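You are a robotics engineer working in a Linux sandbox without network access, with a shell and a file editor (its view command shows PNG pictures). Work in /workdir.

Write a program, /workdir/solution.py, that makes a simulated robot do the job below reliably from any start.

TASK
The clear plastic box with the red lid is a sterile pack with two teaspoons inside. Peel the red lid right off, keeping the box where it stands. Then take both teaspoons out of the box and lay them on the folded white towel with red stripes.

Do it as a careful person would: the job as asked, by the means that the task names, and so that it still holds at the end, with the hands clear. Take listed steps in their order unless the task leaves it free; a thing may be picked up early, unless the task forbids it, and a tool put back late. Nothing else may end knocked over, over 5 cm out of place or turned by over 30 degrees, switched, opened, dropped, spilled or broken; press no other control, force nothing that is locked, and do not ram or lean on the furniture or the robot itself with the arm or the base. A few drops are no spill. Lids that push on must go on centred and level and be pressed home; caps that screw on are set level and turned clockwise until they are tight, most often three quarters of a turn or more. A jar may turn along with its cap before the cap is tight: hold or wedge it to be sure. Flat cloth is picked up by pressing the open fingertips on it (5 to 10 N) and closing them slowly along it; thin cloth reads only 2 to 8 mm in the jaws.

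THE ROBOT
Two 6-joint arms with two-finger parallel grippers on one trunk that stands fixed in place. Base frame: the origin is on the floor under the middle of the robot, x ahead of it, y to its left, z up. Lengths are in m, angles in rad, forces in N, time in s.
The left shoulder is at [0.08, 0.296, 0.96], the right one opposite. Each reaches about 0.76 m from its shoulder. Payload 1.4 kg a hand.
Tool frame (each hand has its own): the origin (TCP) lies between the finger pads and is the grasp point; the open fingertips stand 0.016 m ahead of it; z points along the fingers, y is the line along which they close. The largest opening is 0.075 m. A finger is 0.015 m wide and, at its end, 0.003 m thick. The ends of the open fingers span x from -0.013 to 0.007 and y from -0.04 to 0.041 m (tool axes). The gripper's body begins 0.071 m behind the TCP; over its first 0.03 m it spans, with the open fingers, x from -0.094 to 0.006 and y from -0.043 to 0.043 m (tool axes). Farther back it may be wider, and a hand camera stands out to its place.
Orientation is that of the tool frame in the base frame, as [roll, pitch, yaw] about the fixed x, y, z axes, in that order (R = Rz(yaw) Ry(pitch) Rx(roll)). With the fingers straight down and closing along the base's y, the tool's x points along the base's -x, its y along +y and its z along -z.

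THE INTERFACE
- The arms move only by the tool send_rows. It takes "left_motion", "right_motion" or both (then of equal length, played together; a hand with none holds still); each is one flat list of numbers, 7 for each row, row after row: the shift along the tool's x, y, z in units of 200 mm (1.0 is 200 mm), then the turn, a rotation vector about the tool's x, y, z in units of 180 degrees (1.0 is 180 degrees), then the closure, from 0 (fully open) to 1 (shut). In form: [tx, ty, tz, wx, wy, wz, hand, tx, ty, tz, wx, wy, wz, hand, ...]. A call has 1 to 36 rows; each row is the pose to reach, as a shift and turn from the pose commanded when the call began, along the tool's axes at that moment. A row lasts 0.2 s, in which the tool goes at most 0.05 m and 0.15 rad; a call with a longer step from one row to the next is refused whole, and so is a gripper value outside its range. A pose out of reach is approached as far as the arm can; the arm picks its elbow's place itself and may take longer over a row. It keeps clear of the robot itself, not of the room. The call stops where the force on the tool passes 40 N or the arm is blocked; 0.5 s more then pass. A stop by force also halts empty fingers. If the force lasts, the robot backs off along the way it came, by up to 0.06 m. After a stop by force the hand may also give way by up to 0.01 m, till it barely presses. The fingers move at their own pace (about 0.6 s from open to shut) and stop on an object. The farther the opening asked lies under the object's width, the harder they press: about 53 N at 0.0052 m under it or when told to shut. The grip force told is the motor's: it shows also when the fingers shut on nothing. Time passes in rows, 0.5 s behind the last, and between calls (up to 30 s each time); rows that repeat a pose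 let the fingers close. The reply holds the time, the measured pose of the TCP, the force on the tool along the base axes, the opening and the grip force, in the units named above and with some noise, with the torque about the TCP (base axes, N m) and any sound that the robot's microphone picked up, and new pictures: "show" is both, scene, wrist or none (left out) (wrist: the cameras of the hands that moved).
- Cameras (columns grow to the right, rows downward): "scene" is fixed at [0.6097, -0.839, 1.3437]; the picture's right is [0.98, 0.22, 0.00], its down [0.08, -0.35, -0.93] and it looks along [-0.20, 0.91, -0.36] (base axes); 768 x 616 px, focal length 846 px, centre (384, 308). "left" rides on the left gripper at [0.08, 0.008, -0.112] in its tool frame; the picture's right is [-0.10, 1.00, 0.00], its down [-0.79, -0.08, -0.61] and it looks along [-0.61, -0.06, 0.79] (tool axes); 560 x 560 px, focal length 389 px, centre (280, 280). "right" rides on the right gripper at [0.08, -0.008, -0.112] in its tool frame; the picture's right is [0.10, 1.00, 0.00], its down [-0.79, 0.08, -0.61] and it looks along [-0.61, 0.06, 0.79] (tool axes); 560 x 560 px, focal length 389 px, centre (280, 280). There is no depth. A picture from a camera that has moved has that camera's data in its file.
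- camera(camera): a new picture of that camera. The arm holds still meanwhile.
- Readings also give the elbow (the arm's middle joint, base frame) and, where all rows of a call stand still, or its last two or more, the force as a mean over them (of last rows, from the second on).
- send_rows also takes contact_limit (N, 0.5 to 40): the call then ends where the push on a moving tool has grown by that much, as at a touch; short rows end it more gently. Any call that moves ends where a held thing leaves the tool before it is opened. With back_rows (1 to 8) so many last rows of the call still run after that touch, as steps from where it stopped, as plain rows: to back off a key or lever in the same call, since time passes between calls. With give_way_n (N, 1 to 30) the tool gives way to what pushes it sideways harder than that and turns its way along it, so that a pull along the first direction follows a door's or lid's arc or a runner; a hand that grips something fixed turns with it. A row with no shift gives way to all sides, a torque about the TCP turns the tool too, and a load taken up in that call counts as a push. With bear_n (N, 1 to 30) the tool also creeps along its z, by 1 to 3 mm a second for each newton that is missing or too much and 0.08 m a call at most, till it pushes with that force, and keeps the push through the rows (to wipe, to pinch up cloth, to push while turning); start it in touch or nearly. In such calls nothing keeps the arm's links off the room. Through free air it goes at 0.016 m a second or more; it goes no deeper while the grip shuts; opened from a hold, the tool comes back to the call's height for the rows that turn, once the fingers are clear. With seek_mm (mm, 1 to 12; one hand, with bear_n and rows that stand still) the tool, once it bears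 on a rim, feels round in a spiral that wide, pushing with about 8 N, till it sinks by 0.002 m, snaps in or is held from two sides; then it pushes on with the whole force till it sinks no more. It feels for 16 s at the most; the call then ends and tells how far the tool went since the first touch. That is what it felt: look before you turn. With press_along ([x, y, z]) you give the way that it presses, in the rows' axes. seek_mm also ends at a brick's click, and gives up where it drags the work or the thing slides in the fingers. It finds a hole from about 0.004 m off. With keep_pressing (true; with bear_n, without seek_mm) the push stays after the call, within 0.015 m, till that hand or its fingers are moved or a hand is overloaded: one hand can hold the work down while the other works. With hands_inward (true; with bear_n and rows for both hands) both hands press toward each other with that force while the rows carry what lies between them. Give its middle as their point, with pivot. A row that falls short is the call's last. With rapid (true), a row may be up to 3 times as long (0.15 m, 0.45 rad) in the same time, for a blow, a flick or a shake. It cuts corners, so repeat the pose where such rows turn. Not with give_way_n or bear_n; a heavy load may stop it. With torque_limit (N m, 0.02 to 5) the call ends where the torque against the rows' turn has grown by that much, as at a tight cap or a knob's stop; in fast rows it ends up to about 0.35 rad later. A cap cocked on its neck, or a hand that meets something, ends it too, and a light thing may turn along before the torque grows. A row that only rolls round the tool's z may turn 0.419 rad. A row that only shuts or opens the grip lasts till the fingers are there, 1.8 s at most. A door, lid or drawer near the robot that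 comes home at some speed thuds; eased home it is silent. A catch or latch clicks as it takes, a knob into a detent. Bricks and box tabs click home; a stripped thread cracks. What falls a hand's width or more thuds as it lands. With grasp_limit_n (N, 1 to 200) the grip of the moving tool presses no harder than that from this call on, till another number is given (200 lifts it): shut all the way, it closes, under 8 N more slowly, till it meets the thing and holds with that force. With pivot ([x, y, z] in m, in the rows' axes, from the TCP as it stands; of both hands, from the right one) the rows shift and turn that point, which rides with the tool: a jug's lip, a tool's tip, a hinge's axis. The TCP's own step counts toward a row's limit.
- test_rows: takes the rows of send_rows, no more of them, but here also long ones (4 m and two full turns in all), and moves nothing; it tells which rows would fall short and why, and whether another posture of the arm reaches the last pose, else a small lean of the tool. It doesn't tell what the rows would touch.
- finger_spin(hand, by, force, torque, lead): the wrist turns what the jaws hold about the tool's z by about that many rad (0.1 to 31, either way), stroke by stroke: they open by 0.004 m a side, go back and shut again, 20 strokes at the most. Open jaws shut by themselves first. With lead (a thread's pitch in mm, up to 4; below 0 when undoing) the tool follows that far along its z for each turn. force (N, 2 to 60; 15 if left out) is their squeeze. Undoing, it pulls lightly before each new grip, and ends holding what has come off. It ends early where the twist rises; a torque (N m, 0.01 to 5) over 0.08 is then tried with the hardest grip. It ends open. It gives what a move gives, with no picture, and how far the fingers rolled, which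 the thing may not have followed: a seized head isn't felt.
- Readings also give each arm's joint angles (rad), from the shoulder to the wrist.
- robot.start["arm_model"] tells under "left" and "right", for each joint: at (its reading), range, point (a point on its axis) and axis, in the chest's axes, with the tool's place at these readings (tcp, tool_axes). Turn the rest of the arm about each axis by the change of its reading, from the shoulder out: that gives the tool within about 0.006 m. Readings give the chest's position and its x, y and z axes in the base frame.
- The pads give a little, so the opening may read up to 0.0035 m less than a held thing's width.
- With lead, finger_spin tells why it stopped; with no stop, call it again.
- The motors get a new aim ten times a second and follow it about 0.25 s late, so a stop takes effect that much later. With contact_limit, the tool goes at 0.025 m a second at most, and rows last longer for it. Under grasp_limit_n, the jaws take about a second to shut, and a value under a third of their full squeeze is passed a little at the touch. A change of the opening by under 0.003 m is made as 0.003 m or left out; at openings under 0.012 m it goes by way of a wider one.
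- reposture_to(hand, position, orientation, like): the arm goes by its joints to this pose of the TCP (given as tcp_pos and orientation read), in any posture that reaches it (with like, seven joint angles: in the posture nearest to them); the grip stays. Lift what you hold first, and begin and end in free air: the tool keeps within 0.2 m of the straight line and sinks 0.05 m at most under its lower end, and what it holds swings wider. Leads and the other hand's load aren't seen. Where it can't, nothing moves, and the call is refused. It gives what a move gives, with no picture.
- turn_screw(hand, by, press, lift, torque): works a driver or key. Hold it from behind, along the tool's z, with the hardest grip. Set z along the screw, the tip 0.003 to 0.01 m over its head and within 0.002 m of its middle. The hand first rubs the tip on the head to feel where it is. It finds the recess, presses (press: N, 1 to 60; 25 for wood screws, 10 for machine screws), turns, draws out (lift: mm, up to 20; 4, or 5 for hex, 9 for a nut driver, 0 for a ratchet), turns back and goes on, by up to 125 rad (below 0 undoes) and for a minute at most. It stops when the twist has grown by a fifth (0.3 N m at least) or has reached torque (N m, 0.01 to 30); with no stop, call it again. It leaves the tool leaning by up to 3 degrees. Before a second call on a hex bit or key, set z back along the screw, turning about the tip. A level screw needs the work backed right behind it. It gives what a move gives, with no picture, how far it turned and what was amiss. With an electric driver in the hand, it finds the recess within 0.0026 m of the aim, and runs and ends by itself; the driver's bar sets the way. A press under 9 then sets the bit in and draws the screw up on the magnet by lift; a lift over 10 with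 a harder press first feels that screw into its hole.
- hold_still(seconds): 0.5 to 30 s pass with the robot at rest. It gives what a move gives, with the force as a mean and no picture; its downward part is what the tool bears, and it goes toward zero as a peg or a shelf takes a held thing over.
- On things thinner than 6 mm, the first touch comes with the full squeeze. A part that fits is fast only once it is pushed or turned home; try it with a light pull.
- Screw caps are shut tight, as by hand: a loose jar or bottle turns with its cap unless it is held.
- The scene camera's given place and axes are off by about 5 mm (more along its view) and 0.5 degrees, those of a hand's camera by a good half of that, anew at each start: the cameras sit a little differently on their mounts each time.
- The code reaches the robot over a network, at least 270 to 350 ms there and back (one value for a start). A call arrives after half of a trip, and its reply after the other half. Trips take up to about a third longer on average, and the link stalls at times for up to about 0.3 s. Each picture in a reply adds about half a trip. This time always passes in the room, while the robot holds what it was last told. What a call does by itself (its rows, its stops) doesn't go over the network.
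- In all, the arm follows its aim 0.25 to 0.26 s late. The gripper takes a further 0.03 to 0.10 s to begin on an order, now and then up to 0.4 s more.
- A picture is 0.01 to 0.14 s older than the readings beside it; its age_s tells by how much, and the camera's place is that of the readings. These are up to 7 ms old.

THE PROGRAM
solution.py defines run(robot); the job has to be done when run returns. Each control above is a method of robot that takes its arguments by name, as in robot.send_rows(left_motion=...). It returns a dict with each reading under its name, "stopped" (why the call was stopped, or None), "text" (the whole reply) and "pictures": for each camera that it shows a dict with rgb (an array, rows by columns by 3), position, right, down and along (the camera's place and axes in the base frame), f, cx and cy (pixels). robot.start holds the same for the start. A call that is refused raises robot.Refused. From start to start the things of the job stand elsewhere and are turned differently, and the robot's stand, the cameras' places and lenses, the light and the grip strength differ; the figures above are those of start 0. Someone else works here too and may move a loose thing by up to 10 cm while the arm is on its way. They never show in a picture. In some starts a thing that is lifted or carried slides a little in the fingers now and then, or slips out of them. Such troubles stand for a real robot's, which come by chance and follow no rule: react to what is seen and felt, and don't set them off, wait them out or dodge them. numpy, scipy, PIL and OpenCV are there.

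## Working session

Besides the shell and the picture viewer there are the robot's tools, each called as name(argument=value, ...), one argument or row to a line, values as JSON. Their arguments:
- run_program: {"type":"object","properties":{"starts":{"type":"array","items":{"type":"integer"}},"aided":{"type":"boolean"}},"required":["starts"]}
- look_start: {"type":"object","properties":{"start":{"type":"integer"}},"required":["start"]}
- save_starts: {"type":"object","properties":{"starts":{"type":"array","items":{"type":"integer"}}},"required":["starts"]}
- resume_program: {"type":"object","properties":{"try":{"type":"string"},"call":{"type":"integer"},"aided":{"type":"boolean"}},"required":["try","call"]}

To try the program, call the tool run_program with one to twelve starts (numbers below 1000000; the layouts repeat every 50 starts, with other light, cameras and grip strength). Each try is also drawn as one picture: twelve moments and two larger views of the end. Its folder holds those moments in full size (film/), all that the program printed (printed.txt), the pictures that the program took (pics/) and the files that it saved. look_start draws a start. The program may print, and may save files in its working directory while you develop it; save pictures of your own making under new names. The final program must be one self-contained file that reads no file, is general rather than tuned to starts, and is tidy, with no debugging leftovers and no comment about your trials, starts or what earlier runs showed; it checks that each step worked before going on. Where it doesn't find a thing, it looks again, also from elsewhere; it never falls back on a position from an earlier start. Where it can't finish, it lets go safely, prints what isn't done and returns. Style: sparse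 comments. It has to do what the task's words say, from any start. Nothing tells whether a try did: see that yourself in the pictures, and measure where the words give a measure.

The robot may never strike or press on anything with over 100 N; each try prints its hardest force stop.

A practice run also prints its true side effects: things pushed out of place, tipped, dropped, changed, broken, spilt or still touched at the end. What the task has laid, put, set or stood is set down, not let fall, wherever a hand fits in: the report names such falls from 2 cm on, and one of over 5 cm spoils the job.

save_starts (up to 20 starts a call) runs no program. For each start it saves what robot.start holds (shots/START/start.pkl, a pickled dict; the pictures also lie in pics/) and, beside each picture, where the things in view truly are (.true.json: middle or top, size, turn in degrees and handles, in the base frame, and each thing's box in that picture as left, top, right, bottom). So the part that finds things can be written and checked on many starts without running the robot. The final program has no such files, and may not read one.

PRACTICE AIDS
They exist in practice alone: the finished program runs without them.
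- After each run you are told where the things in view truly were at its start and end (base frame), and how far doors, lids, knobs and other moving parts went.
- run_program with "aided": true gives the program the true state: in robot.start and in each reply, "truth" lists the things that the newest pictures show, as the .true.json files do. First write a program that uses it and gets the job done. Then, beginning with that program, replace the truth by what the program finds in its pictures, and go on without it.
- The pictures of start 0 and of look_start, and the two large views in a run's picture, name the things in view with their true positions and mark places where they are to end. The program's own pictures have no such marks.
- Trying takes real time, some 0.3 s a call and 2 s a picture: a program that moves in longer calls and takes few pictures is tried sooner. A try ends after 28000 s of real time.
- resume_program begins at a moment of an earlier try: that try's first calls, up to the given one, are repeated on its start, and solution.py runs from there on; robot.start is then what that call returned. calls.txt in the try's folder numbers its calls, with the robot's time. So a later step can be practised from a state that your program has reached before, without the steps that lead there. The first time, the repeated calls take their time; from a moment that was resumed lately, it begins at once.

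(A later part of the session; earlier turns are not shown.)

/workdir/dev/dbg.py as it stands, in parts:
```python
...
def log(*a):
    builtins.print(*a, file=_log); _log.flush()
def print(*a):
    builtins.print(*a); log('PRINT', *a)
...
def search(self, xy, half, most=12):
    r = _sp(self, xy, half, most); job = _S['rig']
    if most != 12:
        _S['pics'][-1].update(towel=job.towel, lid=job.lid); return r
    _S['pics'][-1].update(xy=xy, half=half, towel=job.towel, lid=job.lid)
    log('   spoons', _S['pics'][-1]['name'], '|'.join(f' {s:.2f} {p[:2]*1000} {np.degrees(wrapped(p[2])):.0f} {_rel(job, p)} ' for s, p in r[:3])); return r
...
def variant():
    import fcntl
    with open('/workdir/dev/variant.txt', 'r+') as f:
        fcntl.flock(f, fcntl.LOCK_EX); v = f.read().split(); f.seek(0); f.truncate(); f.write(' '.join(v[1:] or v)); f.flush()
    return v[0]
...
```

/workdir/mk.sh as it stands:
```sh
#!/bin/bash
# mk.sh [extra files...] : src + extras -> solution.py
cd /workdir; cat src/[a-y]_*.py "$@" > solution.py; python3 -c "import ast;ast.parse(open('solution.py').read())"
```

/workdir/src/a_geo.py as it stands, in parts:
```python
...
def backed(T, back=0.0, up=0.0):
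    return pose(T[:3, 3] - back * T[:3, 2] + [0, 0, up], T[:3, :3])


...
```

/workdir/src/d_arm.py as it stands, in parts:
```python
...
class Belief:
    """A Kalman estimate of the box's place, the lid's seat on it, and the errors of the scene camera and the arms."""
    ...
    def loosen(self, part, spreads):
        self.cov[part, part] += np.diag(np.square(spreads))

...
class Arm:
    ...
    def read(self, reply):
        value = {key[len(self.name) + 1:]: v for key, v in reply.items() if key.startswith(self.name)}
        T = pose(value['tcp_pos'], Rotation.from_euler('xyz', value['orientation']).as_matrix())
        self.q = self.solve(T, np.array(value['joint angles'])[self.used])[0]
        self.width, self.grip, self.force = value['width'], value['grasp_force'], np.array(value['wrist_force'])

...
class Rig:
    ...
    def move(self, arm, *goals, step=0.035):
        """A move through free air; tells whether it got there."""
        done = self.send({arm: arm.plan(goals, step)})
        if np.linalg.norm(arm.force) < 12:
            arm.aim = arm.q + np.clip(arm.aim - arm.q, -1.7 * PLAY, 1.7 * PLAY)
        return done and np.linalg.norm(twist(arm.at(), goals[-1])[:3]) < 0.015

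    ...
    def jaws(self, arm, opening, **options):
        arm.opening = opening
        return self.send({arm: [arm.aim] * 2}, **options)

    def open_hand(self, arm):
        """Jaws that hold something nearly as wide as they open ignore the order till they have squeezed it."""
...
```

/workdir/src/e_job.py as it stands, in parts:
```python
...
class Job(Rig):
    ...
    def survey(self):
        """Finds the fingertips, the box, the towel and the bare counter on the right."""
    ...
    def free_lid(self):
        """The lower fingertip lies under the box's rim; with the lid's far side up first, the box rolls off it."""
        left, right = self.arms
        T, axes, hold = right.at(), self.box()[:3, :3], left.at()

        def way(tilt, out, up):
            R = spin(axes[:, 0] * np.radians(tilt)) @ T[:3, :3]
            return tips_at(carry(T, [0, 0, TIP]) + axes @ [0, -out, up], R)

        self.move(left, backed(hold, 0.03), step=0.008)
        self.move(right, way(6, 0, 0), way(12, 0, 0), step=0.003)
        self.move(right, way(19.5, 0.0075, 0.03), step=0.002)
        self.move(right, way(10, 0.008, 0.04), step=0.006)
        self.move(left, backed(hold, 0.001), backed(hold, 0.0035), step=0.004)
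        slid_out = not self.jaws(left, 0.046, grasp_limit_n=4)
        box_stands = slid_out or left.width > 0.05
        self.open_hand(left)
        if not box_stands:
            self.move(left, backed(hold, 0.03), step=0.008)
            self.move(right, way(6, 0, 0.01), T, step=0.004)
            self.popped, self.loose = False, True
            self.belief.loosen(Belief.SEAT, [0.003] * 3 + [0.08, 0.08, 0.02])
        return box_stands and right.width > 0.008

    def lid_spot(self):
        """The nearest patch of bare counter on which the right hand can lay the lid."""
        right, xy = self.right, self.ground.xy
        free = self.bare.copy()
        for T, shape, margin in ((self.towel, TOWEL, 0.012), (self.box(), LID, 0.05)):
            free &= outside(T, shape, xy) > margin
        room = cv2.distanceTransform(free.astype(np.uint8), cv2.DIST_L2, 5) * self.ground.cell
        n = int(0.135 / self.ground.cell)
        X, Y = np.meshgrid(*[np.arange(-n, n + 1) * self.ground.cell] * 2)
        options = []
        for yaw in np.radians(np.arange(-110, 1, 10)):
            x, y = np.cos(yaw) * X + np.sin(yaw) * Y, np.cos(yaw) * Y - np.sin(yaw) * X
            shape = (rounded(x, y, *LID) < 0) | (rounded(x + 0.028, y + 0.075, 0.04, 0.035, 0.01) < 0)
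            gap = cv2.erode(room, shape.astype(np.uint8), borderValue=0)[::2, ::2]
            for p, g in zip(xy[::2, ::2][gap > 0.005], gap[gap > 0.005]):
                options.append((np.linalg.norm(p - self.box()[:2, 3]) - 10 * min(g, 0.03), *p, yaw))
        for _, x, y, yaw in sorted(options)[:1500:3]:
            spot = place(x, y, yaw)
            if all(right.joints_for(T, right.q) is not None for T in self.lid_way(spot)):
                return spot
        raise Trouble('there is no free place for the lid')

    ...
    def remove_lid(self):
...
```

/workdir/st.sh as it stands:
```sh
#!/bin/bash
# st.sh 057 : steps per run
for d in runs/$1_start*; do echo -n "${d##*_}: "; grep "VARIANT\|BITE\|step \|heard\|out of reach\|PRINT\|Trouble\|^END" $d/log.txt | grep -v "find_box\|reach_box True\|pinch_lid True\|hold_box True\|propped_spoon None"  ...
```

View /workdir/pics/z.png

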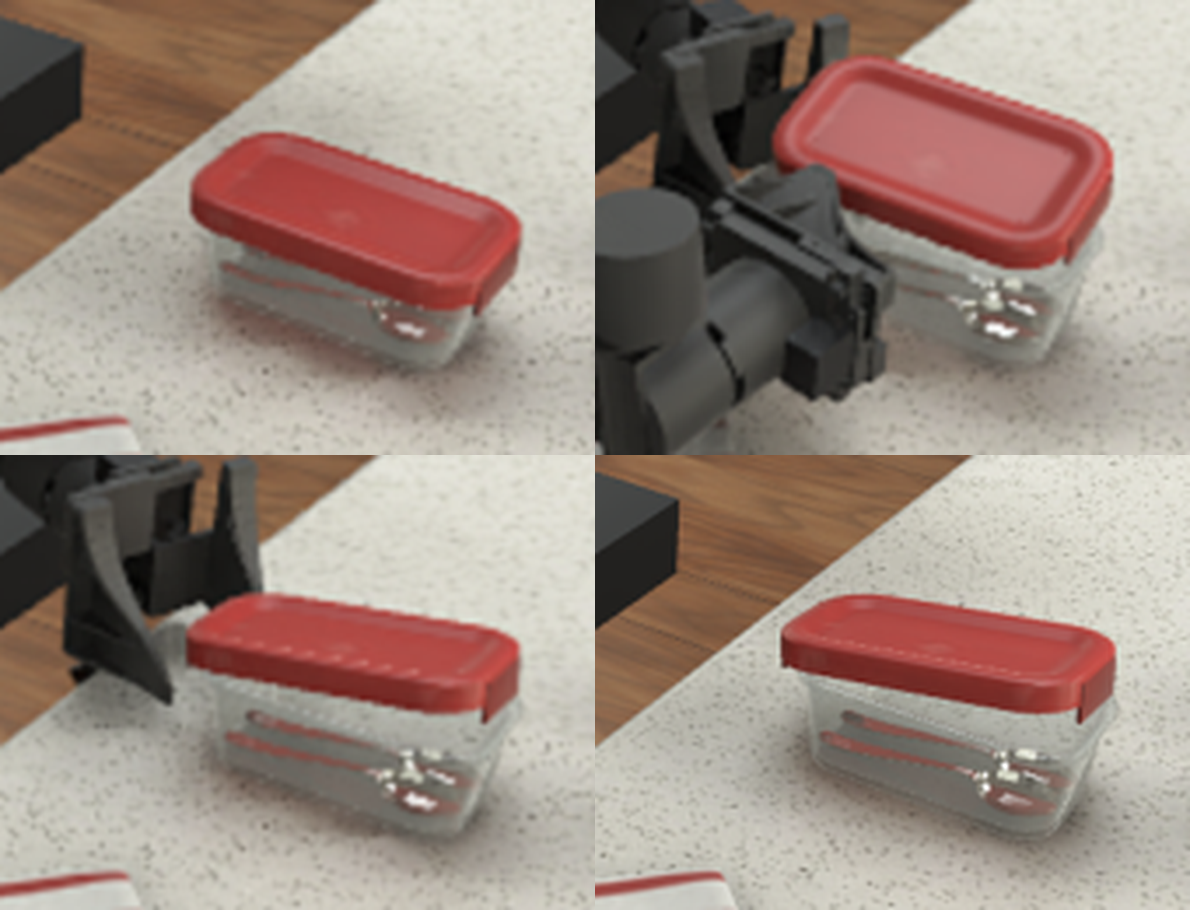

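```bash
cd /workdir && python3 - <<'E'
p='src/e_job.py'; s=open(p).read()
old=s[s.index("        self.move(left, backed(hold, 0.001), backed(hold, 0.0035)"):s.index("    def lid_spot(self):")]
new='''        if self.feel_box(backed(hold, 0.002)) or self.feel_box(backed(hold, -0.012)):
            return right.width > 0.008
        self.move(left, backed(hold, 0.03), step=0.008)
        self.move(right, way(6, 0, 0.01), T, step=0.004)
        self.popped, self.loose = False, True
        self.belief.loosen(Belief.SEAT, [0.003] * 3 + [0.08, 0.08, 0.02])
        return False

    def feel_box(self, T):
        """Whether the box stands between the left jaws; too shallow a grip pushes it away unfelt."""
        self.move(self.left, T, step=0.004)
        felt = not self.jaws(self.left, 0.046, grasp_limit_n=4) or self.left.width > 0.05
        self.open_hand(self.left)
        return felt

'''
s=s.replace(old,new)
open(p,'w').write(s)
E
grep -n -A8 "def variant" dev/dbg.py; grep -n "def _run\|def run" -A6 dev/dbg.py | head -40
cat > dev/t_feel.py <<'E'


def _run(robot):
    job = Job(robot); v = variant(); log('VARIANT', v)
    if v[0] == 's':
        feel, n = job.feel_box, []
        def shallow(T):
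            n.append(1)
            return feel(backed(T, float(v[1:]) / 1000) if len(n) == 1 else T)
        job.feel_box = shallow
    else:
        job.bite = float(v) / 1000
    job.survey(); job.remove_lid(); log('BITE', job.bite)
E
```

```text
113:def variant():
114-    import fcntl
115-    with open('/workdir/dev/variant.txt', 'r+') as f:
116-        fcntl.flock(f, fcntl.LOCK_EX); v = f.read().split(); f.seek(0); f.truncate(); f.write(' '.join(v[1:] or v)); f.flush()
117-    return v[0]
118-def restore(cls, robot, folder, call):
119-    st = pickle.load(open(f'/workdir/runs/{folder}/state.pkl', 'rb'))
120-    now = robot.start; robot.start = {**st['start'], **now}
121-    g = cls(robot); s = st['states'][call]
127:def run(robot):
128-    try:
129-        _run(robot)
130-    except Exception:
131-        log(traceback.format_exc()); builtins.print(traceback.format_exc()[-400:])
132-    if _S['rig']:
133-        job = _S['rig']; tr = getattr(job, 'end_truth', None) or _S.get('seen', {})
```

```bash
cd /workdir && ./mk.sh dev/dbg.py dev/t_feel.py && echo "s9 s9 s12 s12 12 12 13 12" > dev/variant.txt
```

```text
(no output)
```

run_program(
  starts=[59,252,60,51,109,115,107,113],
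  aided=true,
)

```text
start 59: the program crashed; ended at 124 s after 69 calls; force stops 0; side effects: none; picture: runs/064_start59/film.png
truly, at the start (base frame, m): food box middle [0.5, 0.18, 0.93], turned 0.0 degrees; teaspoon middle [0.5, 0.192, 0.912], turned 1.0 degrees; folded tea towel middle [0.462, -0.094, 0.908], turned 136.0 degrees; teaspoon middle [0.5, 0.168, 0.911], turned 1.0 degrees; lid middle [0.5, 0.18, 0.959], turned 0.0 degrees; cutlery drawer middle [0.573, 0.456, 0.726], slid to 0.0 (shut 0.0, open 0.42); mug middle [0.67, 0.365, 0.947], turned -150.0 degrees; mug middle [0.68, 0.24, 0.947], turned 160.0 degrees
truly, at the end (base frame, m): food box middle [0.508, 0.173, 0.93], turned 4.0 degrees; teaspoon middle [0.507, 0.186, 0.911], turned 4.0 degrees; folded tea towel middle [0.463, -0.094, 0.908], turned 136.0 degrees; teaspoon middle [0.509, 0.16, 0.911], turned 5.0 degrees; lid middle [0.539, -0.341, 0.918], turned -107.0 degrees; mug middle [0.68, 0.24, 0.947], turned 160.0 degrees; mug middle [0.67, 0.365, 0.947], turned -150.0 degrees; dish cloth middle [0.785, 0.015, 0.906], its own corners [[0.692, -0.128, 0.903], [0.698, -0.128, 0.909], [0.73, 0.172, 0.909], [0.727, 0.171, 0.903]], 52% lying open
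truly, parts that move: cutlery drawer slides from 0 (shut) to 420 (open) mm: 0 at the start, 0 to 0 on the way, 0 at the end
Traceback (most recent call last):
  File "solution.py", line 1369, in run
    pickle.dump(dict(states=_S['states'], pics=_S.get('pics'), start={k: v for k, v in robot.start.items() if k != 'pictures'}), open('state.pkl', 'wb'))
    ~~~~~~~~~~~^^^^^^^^^^^^^^^^^^^^^^^^^^^^^^^^^^^^^^^^^^^^^^^^^^^^^^^^^^^^^^^^^^^^^^^^^^^^^^^^^^^^^^^^^^^^^^^^^^^^^^^^^^^^^^^^^^^^^^^^^^^^^^^^^^^^^^^^^^
AttributeError: Can't get local object '_run.<locals>.shallow'

start 252: the program ran to its end; ended at 119 s after 68 calls; force stops 0; side effects: none; picture: runs/064_start252/film.png
truly, at the start (base frame, m): food box middle [0.5, 0.13, 0.93], turned 0.0 degrees; teaspoon middle [0.5, 0.142, 0.912], turned 1.0 degrees; folded tea towel middle [0.465, -0.166, 0.908], turned 66.0 degrees; teaspoon middle [0.5, 0.118, 0.911], turned 1.0 degrees; cutlery drawer middle [0.573, 0.406, 0.726], slid to 0.0 (shut 0.0, open 0.42); lid middle [0.5, 0.13, 0.959], turned 0.0 degrees
truly, at the end (base frame, m): food box middle [0.505, 0.125, 0.93], turned 1.0 degrees; teaspoon middle [0.505, 0.137, 0.911], turned 2.0 degrees; folded tea towel middle [0.465, -0.166, 0.908], turned 66.0 degrees; teaspoon middle [0.506, 0.112, 0.911], turned 3.0 degrees; mug middle [0.68, 0.19, 0.947], turned 160.0 degrees; lid middle [0.625, -0.054, 0.918], turned -92.0 degrees; mug middle [0.67, 0.315, 0.947], turned -150.0 degrees; dish cloth middle [0.785, -0.035, 0.906], its own corners [[0.692, -0.178, 0.903], [0.698, -0.178, 0.909], [0.73, 0.122, 0.909], [0.727, 0.121, 0.903]], 52% lying open; cutlery drawer middle [0.573, 0.406, 0.726], slid to 0.0 (shut 0.0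, open 0.42)
truly, parts that move: cutlery drawer slides from 0 (shut) to 420 (open) mm: 0 at the start, 0 to 0 on the way, 0 at the end; kettle switch turns from 0 (shut) to 14 (open) degrees: 0 at the start, 0 to 0 on the way, 0 at the end

start 60: the program crashed; ended at 131 s after 78 calls; force stops 0; side effects: none; picture: runs/064_start60/film.png
truly, at the start (base frame, m): food box middle [0.55, 0.13, 0.93], turned 0.0 degrees; teaspoon middle [0.55, 0.142, 0.912], turned 1.0 degrees; folded tea towel middle [0.597, -0.061, 0.908], turned -2.0 degrees; teaspoon middle [0.55, 0.118, 0.911], turned 1.0 degrees; lid middle [0.55, 0.13, 0.959], turned 0.0 degrees; cutlery drawer middle [0.623, 0.406, 0.726], slid to 0.0 (shut 0.0, open 0.42); mug middle [0.72, 0.315, 0.947], turned -150.0 degrees; crockery cupboard door middle [0.427, -0.182, 0.475], turned to 0.0 degrees (shut 0.0, open 100.0)
truly, at the end (base frame, m): food box middle [0.561, 0.123, 0.93], turned 0.0 degrees; teaspoon middle [0.562, 0.136, 0.911], turned 1.0 degrees; folded tea towel middle [0.597, -0.061, 0.908], turned -2.0 degrees; teaspoon middle [0.561, 0.111, 0.911], turned 1.0 degrees; mug middle [0.73, 0.19, 0.947], turned 160.0 degrees; lid middle [0.556, -0.252, 0.918], turned -24.0 degrees; mug middle [0.72, 0.315, 0.947], turned -150.0 degrees; dish cloth middle [0.835, -0.035, 0.906], its own corners [[0.742, -0.178, 0.903], [0.748, -0.178, 0.909], [0.78, 0.122, 0.909], [0.777, 0.121, 0.903]], 52% lying open; cutlery drawer middle [0.623, 0.406, 0.726], slid to 0.0 (shut 0.0, open 0.42)
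truly, parts that move: cutlery drawer slides from 0 (shut) to 420 (open) mm: 0 at the start, 0 to 0 on the way, 0 at the end; crockery cupboard door turns from 0 (shut) to 100 (open) degrees: 0 at the start, 0 to 0 on the way, 0 at the end
Traceback (most recent call last):
  File "solution.py", line 1369, in run
    pickle.dump(dict(states=_S['states'], pics=_S.get('pics'), start={k: v for k, v in robot.start.items() if k != 'pictures'}), open('state.pkl', 'wb'))
    ~~~~~~~~~~~^^^^^^^^^^^^^^^^^^^^^^^^^^^^^^^^^^^^^^^^^^^^^^^^^^^^^^^^^^^^^^^^^^^^^^^^^^^^^^^^^^^^^^^^^^^^^^^^^^^^^^^^^^^^^^^^^^^^^^^^^^^^^^^^^^^^^^^^^^
AttributeError: Can't get local object '_run.<locals>.shallow'

start 51: the program crashed; ended at 127 s after 71 calls; force stops 0; side effects: none; picture: runs/064_start51/film.png
truly, at the start (base frame, m): food box middle [0.55, 0.13, 0.93], turned 0.0 degrees; teaspoon middle [0.55, 0.142, 0.912], turned 1.0 degrees; folded tea towel middle [0.49, -0.191, 0.908], turned -176.0 degrees; teaspoon middle [0.55, 0.118, 0.911], turned 1.0 degrees; lid middle [0.55, 0.13, 0.959], turned 0.0 degrees; cutlery drawer middle [0.623, 0.406, 0.726], slid to 0.0 (shut 0.0, open 0.42); crockery cupboard door middle [0.427, -0.182, 0.475], turned to 0.0 degrees (shut 0.0, open 100.0)
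truly, at the end (base frame, m): food box middle [0.561, 0.125, 0.93], turned -4.0 degrees; teaspoon middle [0.562, 0.137, 0.911], turned -3.0 degrees; folded tea towel middle [0.49, -0.191, 0.908], turned -176.0 degrees; teaspoon middle [0.56, 0.112, 0.911], turned -2.0 degrees; mug middle [0.73, 0.19, 0.947], turned 160.0 degrees; mug middle [0.72, 0.315, 0.947], turned -150.0 degrees; lid middle [0.669, -0.076, 0.918], turned -102.0 degrees; dish cloth middle [0.835, -0.035, 0.906], its own corners [[0.742, -0.178, 0.903], [0.748, -0.178, 0.909], [0.78, 0.122, 0.909], [0.777, 0.121, 0.903]], 52% lying open; cutlery drawer middle [0.623, 0.406, 0.726], slid to 0.0 (shut 0.0, open 0.42)
truly, parts that move: cutlery drawer slides from 0 (shut) to 420 (open) mm: 0 at the start, 0 to 0 on the way, 0 at the end; crockery cupboard door turns from 0 (shut) to 100 (open) degrees: 0 at the start, 0 to 0 on the way, 0 at the end; kettle switch turns from 0 (shut) to 14 (open) degrees: 0 at the start, 0 to 0 on the way, 0 at the end
Traceback (most recent call last):
  File "solution.py", line 1369, in run
    pickle.dump(dict(states=_S['states'], pics=_S.get('pics'), start={k: v for k, v in robot.start.items() if k != 'pictures'}), open('state.pkl', 'wb'))
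    ~~~~~~~~~~~^^^^^^^^^^^^^^^^^^^^^^^^^^^^^^^^^^^^^^^^^^^^^^^^^^^^^^^^^^^^^^^^^^^^^^^^^^^^^^^^^^^^^^^^^^^^^^^^^^^^^^^^^^^^^^^^^^^^^^^^^^^^^^^^^^^^^^^^^^
AttributeError: Can't get local object '_run.<locals>.shallow'

start 109: the program crashed; ended at 124 s after 74 calls; force stops 0; side effects: none; picture: runs/064_start109/film.png
truly, at the start (base frame, m): food box middle [0.5, 0.18, 0.93], turned 0.0 degrees; teaspoon middle [0.5, 0.192, 0.912], turned 1.0 degrees; folded tea towel middle [0.462, -0.094, 0.908], turned 136.0 degrees; teaspoon middle [0.5, 0.168, 0.911], turned 1.0 degrees; lid middle [0.5, 0.18, 0.959], turned 0.0 degrees; cutlery drawer middle [0.573, 0.456, 0.726], slid to 0.0 (shut 0.0, open 0.42); mug middle [0.67, 0.365, 0.947], turned -150.0 degrees; mug middle [0.68, 0.24, 0.947], turned 160.0 degrees
truly, at the end (base frame, m): food box middle [0.51, 0.176, 0.93], turned -3.0 degrees; teaspoon middle [0.511, 0.189, 0.911], turned -3.0 degrees; folded tea towel middle [0.462, -0.094, 0.908], turned 136.0 degrees; teaspoon middle [0.509, 0.163, 0.911], turned -2.0 degrees; lid middle [0.547, -0.33, 0.918], turned -101.0 degrees; mug middle [0.68, 0.24, 0.947], turned 160.0 degrees; mug middle [0.67, 0.365, 0.947], turned -150.0 degrees; dish cloth middle [0.785, 0.015, 0.906], its own corners [[0.692, -0.128, 0.903], [0.698, -0.128, 0.909], [0.73, 0.172, 0.909], [0.727, 0.171, 0.903]], 52% lying open
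truly, parts that move: cutlery drawer slides from 0 (shut) to 420 (open) mm: 0 at the start, 0 to 0 on the way, 0 at the end
Traceback (most recent call last):
  File "solution.py", line 1369, in run
    pickle.dump(dict(states=_S['states'], pics=_S.get('pics'), start={k: v for k, v in robot.start.items() if k != 'pictures'}), open('state.pkl', 'wb'))
    ~~~~~~~~~~~^^^^^^^^^^^^^^^^^^^^^^^^^^^^^^^^^^^^^^^^^^^^^^^^^^^^^^^^^^^^^^^^^^^^^^^^^^^^^^^^^^^^^^^^^^^^^^^^^^^^^^^^^^^^^^^^^^^^^^^^^^^^^^^^^^^^^^^^^^
AttributeError: Can't get local object '_run.<locals>.shallow'

start 115: the program ran to its end; ended at 130 s after 75 calls; force stops 0; side effects: food box was pushed out of place; picture: runs/064_start115/film.png
truly, at the start (base frame, m): food box middle [0.55, 0.13, 0.93], turned 0.0 degrees; teaspoon middle [0.55, 0.142, 0.912], turned 1.0 degrees; folded tea towel middle [0.526, -0.029, 0.908], turned 98.0 degrees; teaspoon middle [0.55, 0.118, 0.911], turned 1.0 degrees; lid middle [0.55, 0.13, 0.959], turned 0.0 degrees; cutlery drawer middle [0.623, 0.406, 0.726], slid to 0.0 (shut 0.0, open 0.42); turner middle [0.67, 0.233, 0.718], turned 0.0 degrees; cutlery tray middle [0.64, 0.49, 0.733], turned -90.0 degrees; mug middle [0.72, 0.315, 0.947], turned -150.0 degrees; crockery cupboard door middle [0.427, -0.182, 0.475], turned to 0.0 degrees (shut 0.0, open 100.0)
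truly, at the end (base frame, m): food box middle [0.57, -0.222, 0.93], turned -39.0 degrees; teaspoon middle [0.573, -0.219, 0.911], turned -30.0 degrees; folded tea towel middle [0.526, -0.029, 0.908], turned 98.0 degrees; teaspoon middle [0.562, -0.232, 0.912], turned -37.0 degrees; mug middle [0.73, 0.19, 0.947], turned 160.0 degrees; lid middle [0.57, -0.222, 0.961], turned -39.0 degrees; mug middle [0.72, 0.315, 0.947], turned -150.0 degrees; cutlery drawer middle [0.623, 0.406, 0.726], slid to 0.0 (shut 0.0, open 0.42); dish cloth middle [0.835, -0.035, 0.906], its own corners [[0.742, -0.178, 0.903], [0.748, -0.178, 0.909], [0.78, 0.122, 0.909], [0.777, 0.121, 0.903]], 52% lying open
truly, parts that move: cutlery drawer slides from 0 (shut) to 420 (open) mm: 0 at the start, 0 to 0 on the way, 0 at the end; crockery cupboard door turns from 0 (shut) to 100 (open) degrees: 0 at the start, 0 to 0 on the way, 0 at the end

start 107: the program ran to its end; ended at 131 s after 78 calls; force stops 1, the hardest at 40 N; side effects: food box tipped; food box was pushed out of place; picture: runs/064_start107/film.png
truly, at the start (base frame, m): food box middle [0.5, 0.08, 0.93], turned 0.0 degrees; teaspoon middle [0.5, 0.092, 0.912], turned 1.0 degrees; folded tea towel middle [0.444, -0.088, 0.908], turned 82.0 degrees; teaspoon middle [0.5, 0.068, 0.911], turned 1.0 degrees; lid middle [0.5, 0.08, 0.959], turned 0.0 degrees; cutlery drawer middle [0.573, 0.356, 0.726], slid to 0.0 (shut 0.0, open 0.42); mug middle [0.67, 0.265, 0.947], turned -150.0 degrees; mug middle [0.68, 0.14, 0.947], turned 160.0 degrees; crockery cupboard door middle [0.377, -0.232, 0.475], turned to 0.0 degrees (shut 0.0, open 100.0)
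truly, at the end (base frame, m): food box middle [0.49, -0.299, 0.942], turned -19.0 degrees; teaspoon middle [0.483, -0.306, 0.922], turned -42.0 degrees; folded tea towel middle [0.444, -0.088, 0.908], turned 82.0 degrees; teaspoon middle [0.494, -0.287, 0.925], turned -20.0 degrees; lid middle [0.48, -0.329, 0.949], turned -20.0 degrees; mug middle [0.68, 0.14, 0.947], turned 160.0 degrees; mug middle [0.67, 0.265, 0.947], turned -150.0 degrees; dish cloth middle [0.785, -0.085, 0.906], its own corners [[0.692, -0.228, 0.903], [0.698, -0.228, 0.909], [0.73, 0.072, 0.909], [0.727, 0.071, 0.903]], 52% lying open; cutlery drawer middle [0.573, 0.356, 0.726], slid to 0.0 (shut 0.0, open 0.42)
truly, parts that move: cutlery drawer slides from 0 (shut) to 420 (open) mm: 0 at the start, 0 to 0 on the way, 0 at the end; crockery cupboard door turns from 0 (shut) to 100 (open) degrees: 0 at the start, 0 to 0 on the way, 0 at the end

start 113: the program ran to its end; ended at 129 s after 69 calls; force stops 0; side effects: food box tipped; spare towel was pushed out of place; food box was pushed out of place; picture: runs/064_start113/film.png
truly, at the start (base frame, m): food box middle [0.55, 0.13, 0.93], turned 0.0 degrees; teaspoon middle [0.55, 0.142, 0.912], turned 1.0 degrees; folded tea towel middle [0.569, -0.049, 0.908], turned 10.0 degrees; teaspoon middle [0.55, 0.118, 0.911], turned 1.0 degrees; lid middle [0.55, 0.13, 0.959], turned 0.0 degrees; cutlery drawer middle [0.623, 0.406, 0.726], slid to 0.0 (shut 0.0, open 0.42); crockery cupboard door middle [0.427, -0.182, 0.475], turned to 0.0 degrees (shut 0.0, open 100.0)
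truly, at the end (base frame, m): food box middle [0.562, -0.262, 0.947], turned -95.0 degrees; teaspoon middle [0.572, -0.263, 0.934], turned -94.0 degrees; folded tea towel middle [0.455, -0.253, 0.908], turned -86.0 degrees; teaspoon middle [0.569, -0.263, 0.926], turned -93.0 degrees; lid middle [0.538, -0.26, 0.965], turned -95.0 degrees; mug middle [0.73, 0.19, 0.947], turned 160.0 degrees; mug middle [0.72, 0.315, 0.947], turned -150.0 degrees; dish cloth middle [0.835, -0.035, 0.906], its own corners [[0.742, -0.178, 0.903], [0.748, -0.178, 0.909], [0.78, 0.122, 0.909], [0.777, 0.121, 0.903]], 52% lying open; cutlery drawer middle [0.623, 0.406, 0.726], slid to 0.0 (shut 0.0, open 0.42)
truly, parts that move: cutlery drawer slides from 0 (shut) to 420 (open) mm: 0 at the start, 0 to 0 on the way, 0 at the end; crockery cupboard door turns from 0 (shut) to 100 (open) degrees: 0 at the start, 0 to 0 on the way, 0 at the end
```

```bash
cd /workdir && for d in runs/064*; do echo $d $(grep VARIANT $d/log.txt); grep -A1 "feel_box/jaws" $d/log.txt | sed 's/lead=.*F=\[[^]]*\]//; s/ \[[0-9.]*\] feel_box.jaws L//; s/stopped in row.*left the tool.*/FLAG/; s/teaspoon.*//; s/ off=.*//' | tr -s ' ' | grep -v '^--' | cut -c1-130; done
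```

```text
runs/064_start107 VARIANT 12
#54 tip=[-49.3 3.7 6.4] dip=3 w=45.0 g=0 
 T: lid [0.502, 0.076, 0.998] y-2 t2
#57 tip=[-39.3 -1.8 6.1] dip=4 w=53.6 g=3 
 T: box [0.499, 0.076, 0.962] y-3 t8; 
runs/064_start109 VARIANT s12
#52 tip=[-61.4 9.2 7.3] dip=4 w=45.0 g=0 
 T: box [0.509, 0.177, 0.93] y-5 t0; 
#55 tip=[-40.9 1.5 6.5] dip=3 w=69.7 g=3 
 T: box [0.51, 0.176, 0.93] y-3 t0; 
runs/064_start113 VARIANT 13
#50 tip=[-50.4 2.5 7.5] dip=3 w=54.2 g=6 
 T: box [0.545, 0.127, 0.952] y-3 t10; 
runs/064_start115 VARIANT 12
#53 tip=[-48.4 -0.3 6.3] dip=4 w=45.2 g=0 
 T: box [0.546, 0.124, 0.955] y-2 t10; 
#56 tip=[-40.1 -5.2 6. ] dip=3 w=56.4 g=4 
 T: box [0.548, 0.123, 0.956] y-2 t10; 
runs/064_start252 VARIANT 12
#47 tip=[-51.1 4.2 8.3] dip=3 w=73.0 g=4 
 T: box [0.496, 0.129, 0.93] y-4 t0; 
runs/064_start51 VARIANT s9
#49 tip=[-59.6 7.6 6.2] dip=4 w=45.4 g=0 
 T: box [0.558, 0.123, 0.93] y-8 t0; 
#52 tip=[-39.4 -0.6 6.1] dip=4 w=69.1 g=4 
 T: box [0.561, 0.125, 0.93] y-3 t0; 
runs/064_start59 VARIANT s9
#47 tip=[-60.2 2.5 14. ] dip=4 w=45.0 g=0 
 T: box [0.505, 0.172, 0.93] y4 t0; 
#50 tip=[-39.6 -5.6 6.9] dip=5 w=70.5 g=7 
 T: box [0.508, 0.173, 0.93] y4 t0; 
runs/064_start60 VARIANT s12
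#54 tip=[-59. 6.9 8. ] dip=3 w=45.1 g=0 
 T: box [0.556, 0.122, 0.93] y-9 t0; 
#57 tip=[-39.3 -2.1 5.5] dip=3 w=72.4 g=3 
 T: box [0.557, 0.122, 0.93] y-7 t0; 
```

```bash
cd /workdir && python3 - <<'E'
p='src/e_job.py'; s=open(p).read()
s=s.replace("self.feel_box(backed(hold, -0.012))","self.feel_box(backed(hold, -0.008))")
s=s.replace('''        """Whether the box stands between the left jaws; too shallow a grip pushes it away unfelt."""
        self.move(self.left, T, step=0.004)
        felt = not self.jaws(self.left, 0.046, grasp_limit_n=4) or self.left.width > 0.05
''','''        """Whether the box stands between the left jaws; one that hangs from the lid feels narrower, if at all."""
        self.move(self.left, T, step=0.004)
        self.jaws(self.left, 0.058, grasp_limit_n=4)
        felt = self.left.width > 0.064
''')
open(p,'w').write(s)
p='dev/t_feel.py'; s=open(p).read()
s=s.replace("feel, n = job.feel_box, []","feel, n = Job.feel_box, []").replace("def shallow(T):","def shallow(self, T):").replace("return feel(backed","return feel(self, backed").replace("job.feel_box = shallow","Job.feel_box = shallow")
open(p,'w').write(s)
E
./mk.sh dev/dbg.py dev/t_feel.py && echo "s6 s9 12 13 s9 12 13 12 13 s6" > dev/variant.txt
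```

```text
(no output)
```

run_program(
  starts=[59,60,115,113,51,107,109,58],
  aided=true,
)

```text
start 59: the program ran to its end; ended at 118 s after 66 calls; force stops 0; side effects: none; picture: runs/065_start59/film.png
truly, at the start (base frame, m): food box middle [0.5, 0.18, 0.93], turned 0.0 degrees; teaspoon middle [0.5, 0.192, 0.912], turned 1.0 degrees; folded tea towel middle [0.462, -0.094, 0.908], turned 136.0 degrees; teaspoon middle [0.5, 0.168, 0.911], turned 1.0 degrees; lid middle [0.5, 0.18, 0.959], turned 0.0 degrees; cutlery drawer middle [0.573, 0.456, 0.726], slid to 0.0 (shut 0.0, open 0.42); mug middle [0.67, 0.365, 0.947], turned -150.0 degrees; mug middle [0.68, 0.24, 0.947], turned 160.0 degrees
truly, at the end (base frame, m): food box middle [0.502, 0.182, 0.93], turned 0.0 degrees; teaspoon middle [0.502, 0.194, 0.911], turned 1.0 degrees; folded tea towel middle [0.462, -0.094, 0.908], turned 136.0 degrees; teaspoon middle [0.502, 0.169, 0.911], turned 1.0 degrees; lid middle [0.55, -0.328, 0.918], turned -98.0 degrees; mug middle [0.68, 0.24, 0.947], turned 160.0 degrees; mug middle [0.67, 0.365, 0.947], turned -150.0 degrees; dish cloth middle [0.785, 0.015, 0.906], its own corners [[0.692, -0.128, 0.903], [0.698, -0.128, 0.909], [0.73, 0.172, 0.909], [0.727, 0.171, 0.903]], 52% lying open
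truly, parts that move: cutlery drawer slides from 0 (shut) to 420 (open) mm: 0 at the start, 0 to 0 on the way, 0 at the end

start 60: the program ran to its end; ended at 187 s after 114 calls; force stops 0; side effects: none; picture: runs/065_start60/film.png
truly, at the start (base frame, m): food box middle [0.55, 0.13, 0.93], turned 0.0 degrees; teaspoon middle [0.55, 0.142, 0.912], turned 1.0 degrees; folded tea towel middle [0.597, -0.061, 0.908], turned -2.0 degrees; teaspoon middle [0.55, 0.118, 0.911], turned 1.0 degrees; lid middle [0.55, 0.13, 0.959], turned 0.0 degrees; cutlery drawer middle [0.623, 0.406, 0.726], slid to 0.0 (shut 0.0, open 0.42); mug middle [0.72, 0.315, 0.947], turned -150.0 degrees; crockery cupboard door middle [0.427, -0.182, 0.475], turned to 0.0 degrees (shut 0.0, open 100.0)
truly, at the end (base frame, m): food box middle [0.557, 0.127, 0.93], turned -3.0 degrees; teaspoon middle [0.558, 0.139, 0.912], turned -1.0 degrees; folded tea towel middle [0.597, -0.061, 0.908], turned -2.0 degrees; teaspoon middle [0.556, 0.114, 0.911], turned -1.0 degrees; mug middle [0.73, 0.19, 0.947], turned 160.0 degrees; lid middle [0.564, -0.269, 0.918], turned -93.0 degrees; mug middle [0.72, 0.315, 0.947], turned -150.0 degrees; dish cloth middle [0.835, -0.035, 0.906], its own corners [[0.742, -0.178, 0.903], [0.748, -0.178, 0.909], [0.78, 0.122, 0.909], [0.777, 0.121, 0.903]], 52% lying open; cutlery drawer middle [0.623, 0.406, 0.726], slid to 0.0 (shut 0.0, open 0.42)
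truly, parts that move: cutlery drawer slides from 0 (shut) to 420 (open) mm: 0 at the start, 0 to 0 on the way, 0 at the end; crockery cupboard door turns from 0 (shut) to 100 (open) degrees: 0 at the start, 0 to 0 on the way, 0 at the end

start 115: the program ran to its end; ended at 120 s after 70 calls; force stops 0; side effects: none; picture: runs/065_start115/film.png
truly, at the start (base frame, m): food box middle [0.55, 0.13, 0.93], turned 0.0 degrees; teaspoon middle [0.55, 0.142, 0.912], turned 1.0 degrees; folded tea towel middle [0.526, -0.029, 0.908], turned 98.0 degrees; teaspoon middle [0.55, 0.118, 0.911], turned 1.0 degrees; lid middle [0.55, 0.13, 0.959], turned 0.0 degrees; cutlery drawer middle [0.623, 0.406, 0.726], slid to 0.0 (shut 0.0, open 0.42); turner middle [0.67, 0.233, 0.718], turned 0.0 degrees; cutlery tray middle [0.64, 0.49, 0.733], turned -90.0 degrees; mug middle [0.72, 0.315, 0.947], turned -150.0 degrees; crockery cupboard door middle [0.427, -0.182, 0.475], turned to 0.0 degrees (shut 0.0, open 100.0)
truly, at the end (base frame, m): food box middle [0.546, 0.129, 0.93], turned -1.0 degrees; teaspoon middle [0.547, 0.141, 0.911], turned 0.0 degrees; folded tea towel middle [0.526, -0.029, 0.908], turned 98.0 degrees; teaspoon middle [0.546, 0.116, 0.911], turned 0.0 degrees; mug middle [0.73, 0.19, 0.947], turned 160.0 degrees; mug middle [0.72, 0.315, 0.947], turned -150.0 degrees; lid middle [0.567, -0.22, 0.918], turned -21.0 degrees; dish cloth middle [0.835, -0.035, 0.906], its own corners [[0.742, -0.178, 0.903], [0.748, -0.178, 0.909], [0.78, 0.122, 0.909], [0.777, 0.121, 0.903]], 52% lying open; cutlery drawer middle [0.623, 0.406, 0.726], slid to 0.0 (shut 0.0, open 0.42)
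truly, parts that move: cutlery drawer slides from 0 (shut) to 420 (open) mm: 0 at the start, 0 to 0 on the way, 0 at the end; crockery cupboard door turns from 0 (shut) to 100 (open) degrees: 0 at the start, 0 to 0 on the way, 0 at the end

start 113: the program ran to its end; ended at 122 s after 68 calls; force stops 0; side effects: none; picture: runs/065_start113/film.png
truly, at the start (base frame, m): food box middle [0.55, 0.13, 0.93], turned 0.0 degrees; teaspoon middle [0.55, 0.142, 0.912], turned 1.0 degrees; folded tea towel middle [0.569, -0.049, 0.908], turned 10.0 degrees; teaspoon middle [0.55, 0.118, 0.911], turned 1.0 degrees; lid middle [0.55, 0.13, 0.959], turned 0.0 degrees; cutlery drawer middle [0.623, 0.406, 0.726], slid to 0.0 (shut 0.0, open 0.42); crockery cupboard door middle [0.427, -0.182, 0.475], turned to 0.0 degrees (shut 0.0, open 100.0)
truly, at the end (base frame, m): food box middle [0.544, 0.129, 0.93], turned -2.0 degrees; teaspoon middle [0.545, 0.142, 0.911], turned -2.0 degrees; folded tea towel middle [0.569, -0.049, 0.908], turned 10.0 degrees; teaspoon middle [0.544, 0.117, 0.911], turned -1.0 degrees; mug middle [0.73, 0.19, 0.947], turned 160.0 degrees; lid middle [0.559, -0.25, 0.918], turned -38.0 degrees; mug middle [0.72, 0.315, 0.947], turned -150.0 degrees; dish cloth middle [0.835, -0.035, 0.906], its own corners [[0.742, -0.178, 0.903], [0.748, -0.178, 0.909], [0.78, 0.122, 0.909], [0.777, 0.121, 0.903]], 52% lying open; cutlery drawer middle [0.623, 0.406, 0.726], slid to 0.0 (shut 0.0, open 0.42)
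truly, parts that move: cutlery drawer slides from 0 (shut) to 420 (open) mm: 0 at the start, 0 to 0 on the way, 0 at the end; crockery cupboard door turns from 0 (shut) to 100 (open) degrees: 0 at the start, 0 to 0 on the way, 0 at the end

start 51: the program ran to its end; ended at 222 s after 129 calls; force stops 0; side effects: none; picture: runs/065_start51/film.png
truly, at the start (base frame, m): food box middle [0.55, 0.13, 0.93], turned 0.0 degrees; teaspoon middle [0.55, 0.142, 0.912], turned 1.0 degrees; folded tea towel middle [0.49, -0.191, 0.908], turned -176.0 degrees; teaspoon middle [0.55, 0.118, 0.911], turned 1.0 degrees; lid middle [0.55, 0.13, 0.959], turned 0.0 degrees; cutlery drawer middle [0.623, 0.406, 0.726], slid to 0.0 (shut 0.0, open 0.42); crockery cupboard door middle [0.427, -0.182, 0.475], turned to 0.0 degrees (shut 0.0, open 100.0)
truly, at the end (base frame, m): food box middle [0.553, 0.123, 0.93], turned -10.0 degrees; teaspoon middle [0.555, 0.135, 0.911], turned -9.0 degrees; folded tea towel middle [0.49, -0.191, 0.908], turned -176.0 degrees; teaspoon middle [0.551, 0.11, 0.911], turned -8.0 degrees; mug middle [0.73, 0.19, 0.947], turned 160.0 degrees; mug middle [0.72, 0.315, 0.947], turned -150.0 degrees; lid middle [0.686, -0.06, 0.918], turned -98.0 degrees; dish cloth middle [0.835, -0.035, 0.906], its own corners [[0.742, -0.178, 0.903], [0.748, -0.178, 0.909], [0.78, 0.122, 0.909], [0.777, 0.121, 0.903]], 52% lying open; cutlery drawer middle [0.623, 0.406, 0.726], slid to 0.0 (shut 0.0, open 0.42)
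truly, parts that move: cutlery drawer slides from 0 (shut) to 420 (open) mm: 0 at the start, 0 to 0 on the way, 0 at the end; crockery cupboard door turns from 0 (shut) to 100 (open) degrees: 0 at the start, 0 to 0 on the way, 0 at the end; kettle switch turns from 0 (shut) to 14 (open) degrees: 0 at the start, 0 to 0 on the way, 0 at the end

start 107: the program ran to its end; ended at 225 s after 138 calls; force stops 0; side effects: none; picture: runs/065_start107/film.png
truly, at the start (base frame, m): food box middle [0.5, 0.08, 0.93], turned 0.0 degrees; teaspoon middle [0.5, 0.092, 0.912], turned 1.0 degrees; folded tea towel middle [0.444, -0.088, 0.908], turned 82.0 degrees; teaspoon middle [0.5, 0.068, 0.911], turned 1.0 degrees; lid middle [0.5, 0.08, 0.959], turned 0.0 degrees; cutlery drawer middle [0.573, 0.356, 0.726], slid to 0.0 (shut 0.0, open 0.42); mug middle [0.67, 0.265, 0.947], turned -150.0 degrees; mug middle [0.68, 0.14, 0.947], turned 160.0 degrees; crockery cupboard door middle [0.377, -0.232, 0.475], turned to 0.0 degrees (shut 0.0, open 100.0)
truly, at the end (base frame, m): food box middle [0.507, 0.07, 0.93], turned -7.0 degrees; teaspoon middle [0.508, 0.083, 0.911], turned -6.0 degrees; folded tea towel middle [0.445, -0.088, 0.908], turned 82.0 degrees; teaspoon middle [0.505, 0.058, 0.911], turned -6.0 degrees; lid middle [0.491, -0.275, 0.918], turned -16.0 degrees; mug middle [0.68, 0.14, 0.947], turned 160.0 degrees; mug middle [0.67, 0.265, 0.947], turned -150.0 degrees; dish cloth middle [0.785, -0.085, 0.906], its own corners [[0.692, -0.228, 0.903], [0.698, -0.228, 0.909], [0.73, 0.072, 0.909], [0.727, 0.071, 0.903]], 52% lying open; cutlery drawer middle [0.573, 0.356, 0.726], slid to 0.0 (shut 0.0, open 0.42)
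truly, parts that move: cutlery drawer slides from 0 (shut) to 420 (open) mm: 0 at the start, 0 to 0 on the way, 0 at the end; crockery cupboard door turns from 0 (shut) to 100 (open) degrees: 0 at the start, 0 to 0 on the way, 0 at the end

start 109: the program ran to its end; ended at 445 s after 268 calls; force stops 0; side effects: none; picture: runs/065_start109/film.png
truly, at the start (base frame, m): food box middle [0.5, 0.18, 0.93], turned 0.0 degrees; teaspoon middle [0.5, 0.192, 0.912], turned 1.0 degrees; folded tea towel middle [0.462, -0.094, 0.908], turned 136.0 degrees; teaspoon middle [0.5, 0.168, 0.911], turned 1.0 degrees; lid middle [0.5, 0.18, 0.959], turned 0.0 degrees; cutlery drawer middle [0.573, 0.456, 0.726], slid to 0.0 (shut 0.0, open 0.42); mug middle [0.67, 0.365, 0.947], turned -150.0 degrees; mug middle [0.68, 0.24, 0.947], turned 160.0 degrees
truly, at the end (base frame, m): food box middle [0.495, 0.184, 0.93], turned -9.0 degrees; teaspoon middle [0.497, 0.196, 0.911], turned -8.0 degrees; folded tea towel middle [0.458, -0.097, 0.908], turned 137.0 degrees; teaspoon middle [0.494, 0.174, 0.911], turned -10.0 degrees; mug middle [0.68, 0.24, 0.947], turned 160.0 degrees; lid middle [0.639, 0.007, 0.918], turned -95.0 degrees; mug middle [0.67, 0.365, 0.947], turned -150.0 degrees; dish cloth middle [0.785, 0.015, 0.906], its own corners [[0.692, -0.128, 0.903], [0.698, -0.128, 0.909], [0.73, 0.172, 0.909], [0.727, 0.171, 0.903]], 52% lying open
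truly, parts that move: cutlery drawer slides from 0 (shut) to 420 (open) mm: 0 at the start, 0 to 0 on the way, 0 at the end; kettle switch turns from 0 (shut) to 14 (open) degrees: 0 at the start, 0 to 0 on the way, 0 at the end

start 58: the program ran to its end; ended at 325 s after 189 calls; force stops 0; side effects: none; picture: runs/065_start58/film.png
truly, at the start (base frame, m): food box middle [0.5, 0.13, 0.93], turned 0.0 degrees; teaspoon middle [0.5, 0.142, 0.912], turned 1.0 degrees; folded tea towel middle [0.454, -0.058, 0.908], turned -78.0 degrees; teaspoon middle [0.5, 0.118, 0.911], turned 1.0 degrees; lid middle [0.5, 0.13, 0.959], turned 0.0 degrees; cutlery drawer middle [0.573, 0.406, 0.726], slid to 0.0 (shut 0.0, open 0.42); mug middle [0.67, 0.315, 0.947], turned -150.0 degrees; mug middle [0.68, 0.19, 0.947], turned 160.0 degrees
truly, at the end (base frame, m): food box middle [0.498, 0.13, 0.93], turned -7.0 degrees; teaspoon middle [0.5, 0.142, 0.911], turned -6.0 degrees; folded tea towel middle [0.454, -0.058, 0.908], turned -78.0 degrees; teaspoon middle [0.497, 0.118, 0.911], turned -5.0 degrees; lid middle [0.503, -0.252, 0.918], turned -16.0 degrees; mug middle [0.68, 0.19, 0.947], turned 160.0 degrees; mug middle [0.67, 0.315, 0.947], turned -150.0 degrees; dish cloth middle [0.785, -0.035, 0.906], its own corners [[0.692, -0.178, 0.903], [0.698, -0.178, 0.909], [0.73, 0.122, 0.909], [0.727, 0.121, 0.903]], 52% lying open; cutlery drawer middle [0.573, 0.406, 0.726], slid to 0.0 (shut 0.0, open 0.42)
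truly, parts that move: cutlery drawer slides from 0 (shut) to 420 (open) mm: 0 at the start, 0 to 0 on the way, 0 at the end
```

```bash
cd /workdir && for d in runs/065*; do echo -n "${d##*_} $(grep VARIANT $d/log.txt): "; grep -A2 "feel_box/jaws" $d/log.txt | python3 -c "
import sys,re
t=sys.stdin.read()
for m in re.finditer(r'feel_box/jaws L tip=\[ *(\S+).*? w=([\d.]+).*?\n(.*)',t):
    b=re.search(r'box \[\S+ \S+ ([\d.]+)\] y-?\d+ t(\d+)',m.group(3))
    print(f'x{m.group(1)} w{m.group(2)}', 'z'+b.group(1)[2:] if b else '', end='; ')
print()"; done; ./st.sh 065 330 | grep -v '^$' | sed 's/heard: //g'
```

```text
start107 VARIANT 12: x-50.5 w57.2 z961; x-40.9 w57.2 z963; x-46.5 w64.2 z93; 
start109 VARIANT 12: x-49.3 w56.5 ; x-41.6 w58.5 ; x-44.3 w58.7 ; x-43.4 w56.9 ; x-37.8 w57.2 z958; x-36.1 w57.8 z959; x-42.1 w72.5 z93; 
start113 VARIANT s6: x-56.4 w69.8 z93; 
start115 VARIANT s9: x-57.6 w64.4 ; 
start51 VARIANT 12: x-50.7 w57.1 ; x-40.5 w57.1 z965; x-46.8 w69.6 z93; 
start58 VARIANT 13: x-44.9 w57.1 z96; x-44.3 w58.1 ; x-44.2 w73.1 z93; 
start59 VARIANT s9: x-53.8 w64.2 z93; 
start60 VARIANT 13: x-48.3 w72.4 z93; 
start107: VARIANT 12; pop;pop_lid True;free_lid False;pop_lid False;free_lid True;lid_is_off True [ 492. -276.] -15;BITE 0.0095;END [ 97. 99. 105.] z0.911 [71. 74. 82.] z0.911;
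start109: VARIANT 12; pop;pop_lid True;free_lid False;pop_lid False;free_lid False;pop_lid False;free_lid False;pop_lid False;free_lid True;lid_is_off True [636. 4.] 82;BITE 0.004499999999999999;END [192. 184. 202.] z0.911 [173. 162. 180.] z0.911;
start113: VARIANT s6; pop;pop_lid True;free_lid True;lid_is_off True [ 560. -260.] -38;BITE 0.0056;END [125. 110. 96.] z0.911 [99. 86. 72.] z0.911;
start115: VARIANT s9; pop;pop_lid True;free_lid True;lid_is_off True [ 560. -220.] -23;BITE 0.0056;END [96. 86. 84.] z0.911 [72. 62. 59.] z0.911;
start51: VARIANT 12; pop;pop_lid True;free_lid False;pop_lid False;free_lid True;lid_is_off True [680. -64.] 82;BITE 0.0095;END [254. 239. 236.] z0.911 [229. 214. 212.] z0.911;
start58: VARIANT 13;pop_lid False; pop;pop_lid True;free_lid False;pop_lid False;free_lid True;lid_is_off True [ 500. -256.] -15;BITE 0.007999999999999998;END [129. 107. 112.] z0.911 [105. 84. 91.] z0.911;
start59: VARIANT s9; pop;pop_lid True;free_lid True;lid_is_off True [ 548. -336.] 82;BITE 0.0056;END [176. 179. 207.] z0.911 [152. 155. 186.] z0.911;
start60: VARIANT 13;pop_lid False; pop;pop_lid True;free_lid True;lid_is_off True [ 560. -272.] -90;BITE 0.010499999999999999;END [122. 117. 118.] z0.912 [99. 91. 93.] z0.911;
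```

```bash
cd /workdir && ./mk.sh dev/dbg.py && cp -r src old/src_065 && ./mk.sh && cp solution.py old/sol_065.py && ./mk.sh dev/dbg.py
```

```text
(no output)
```

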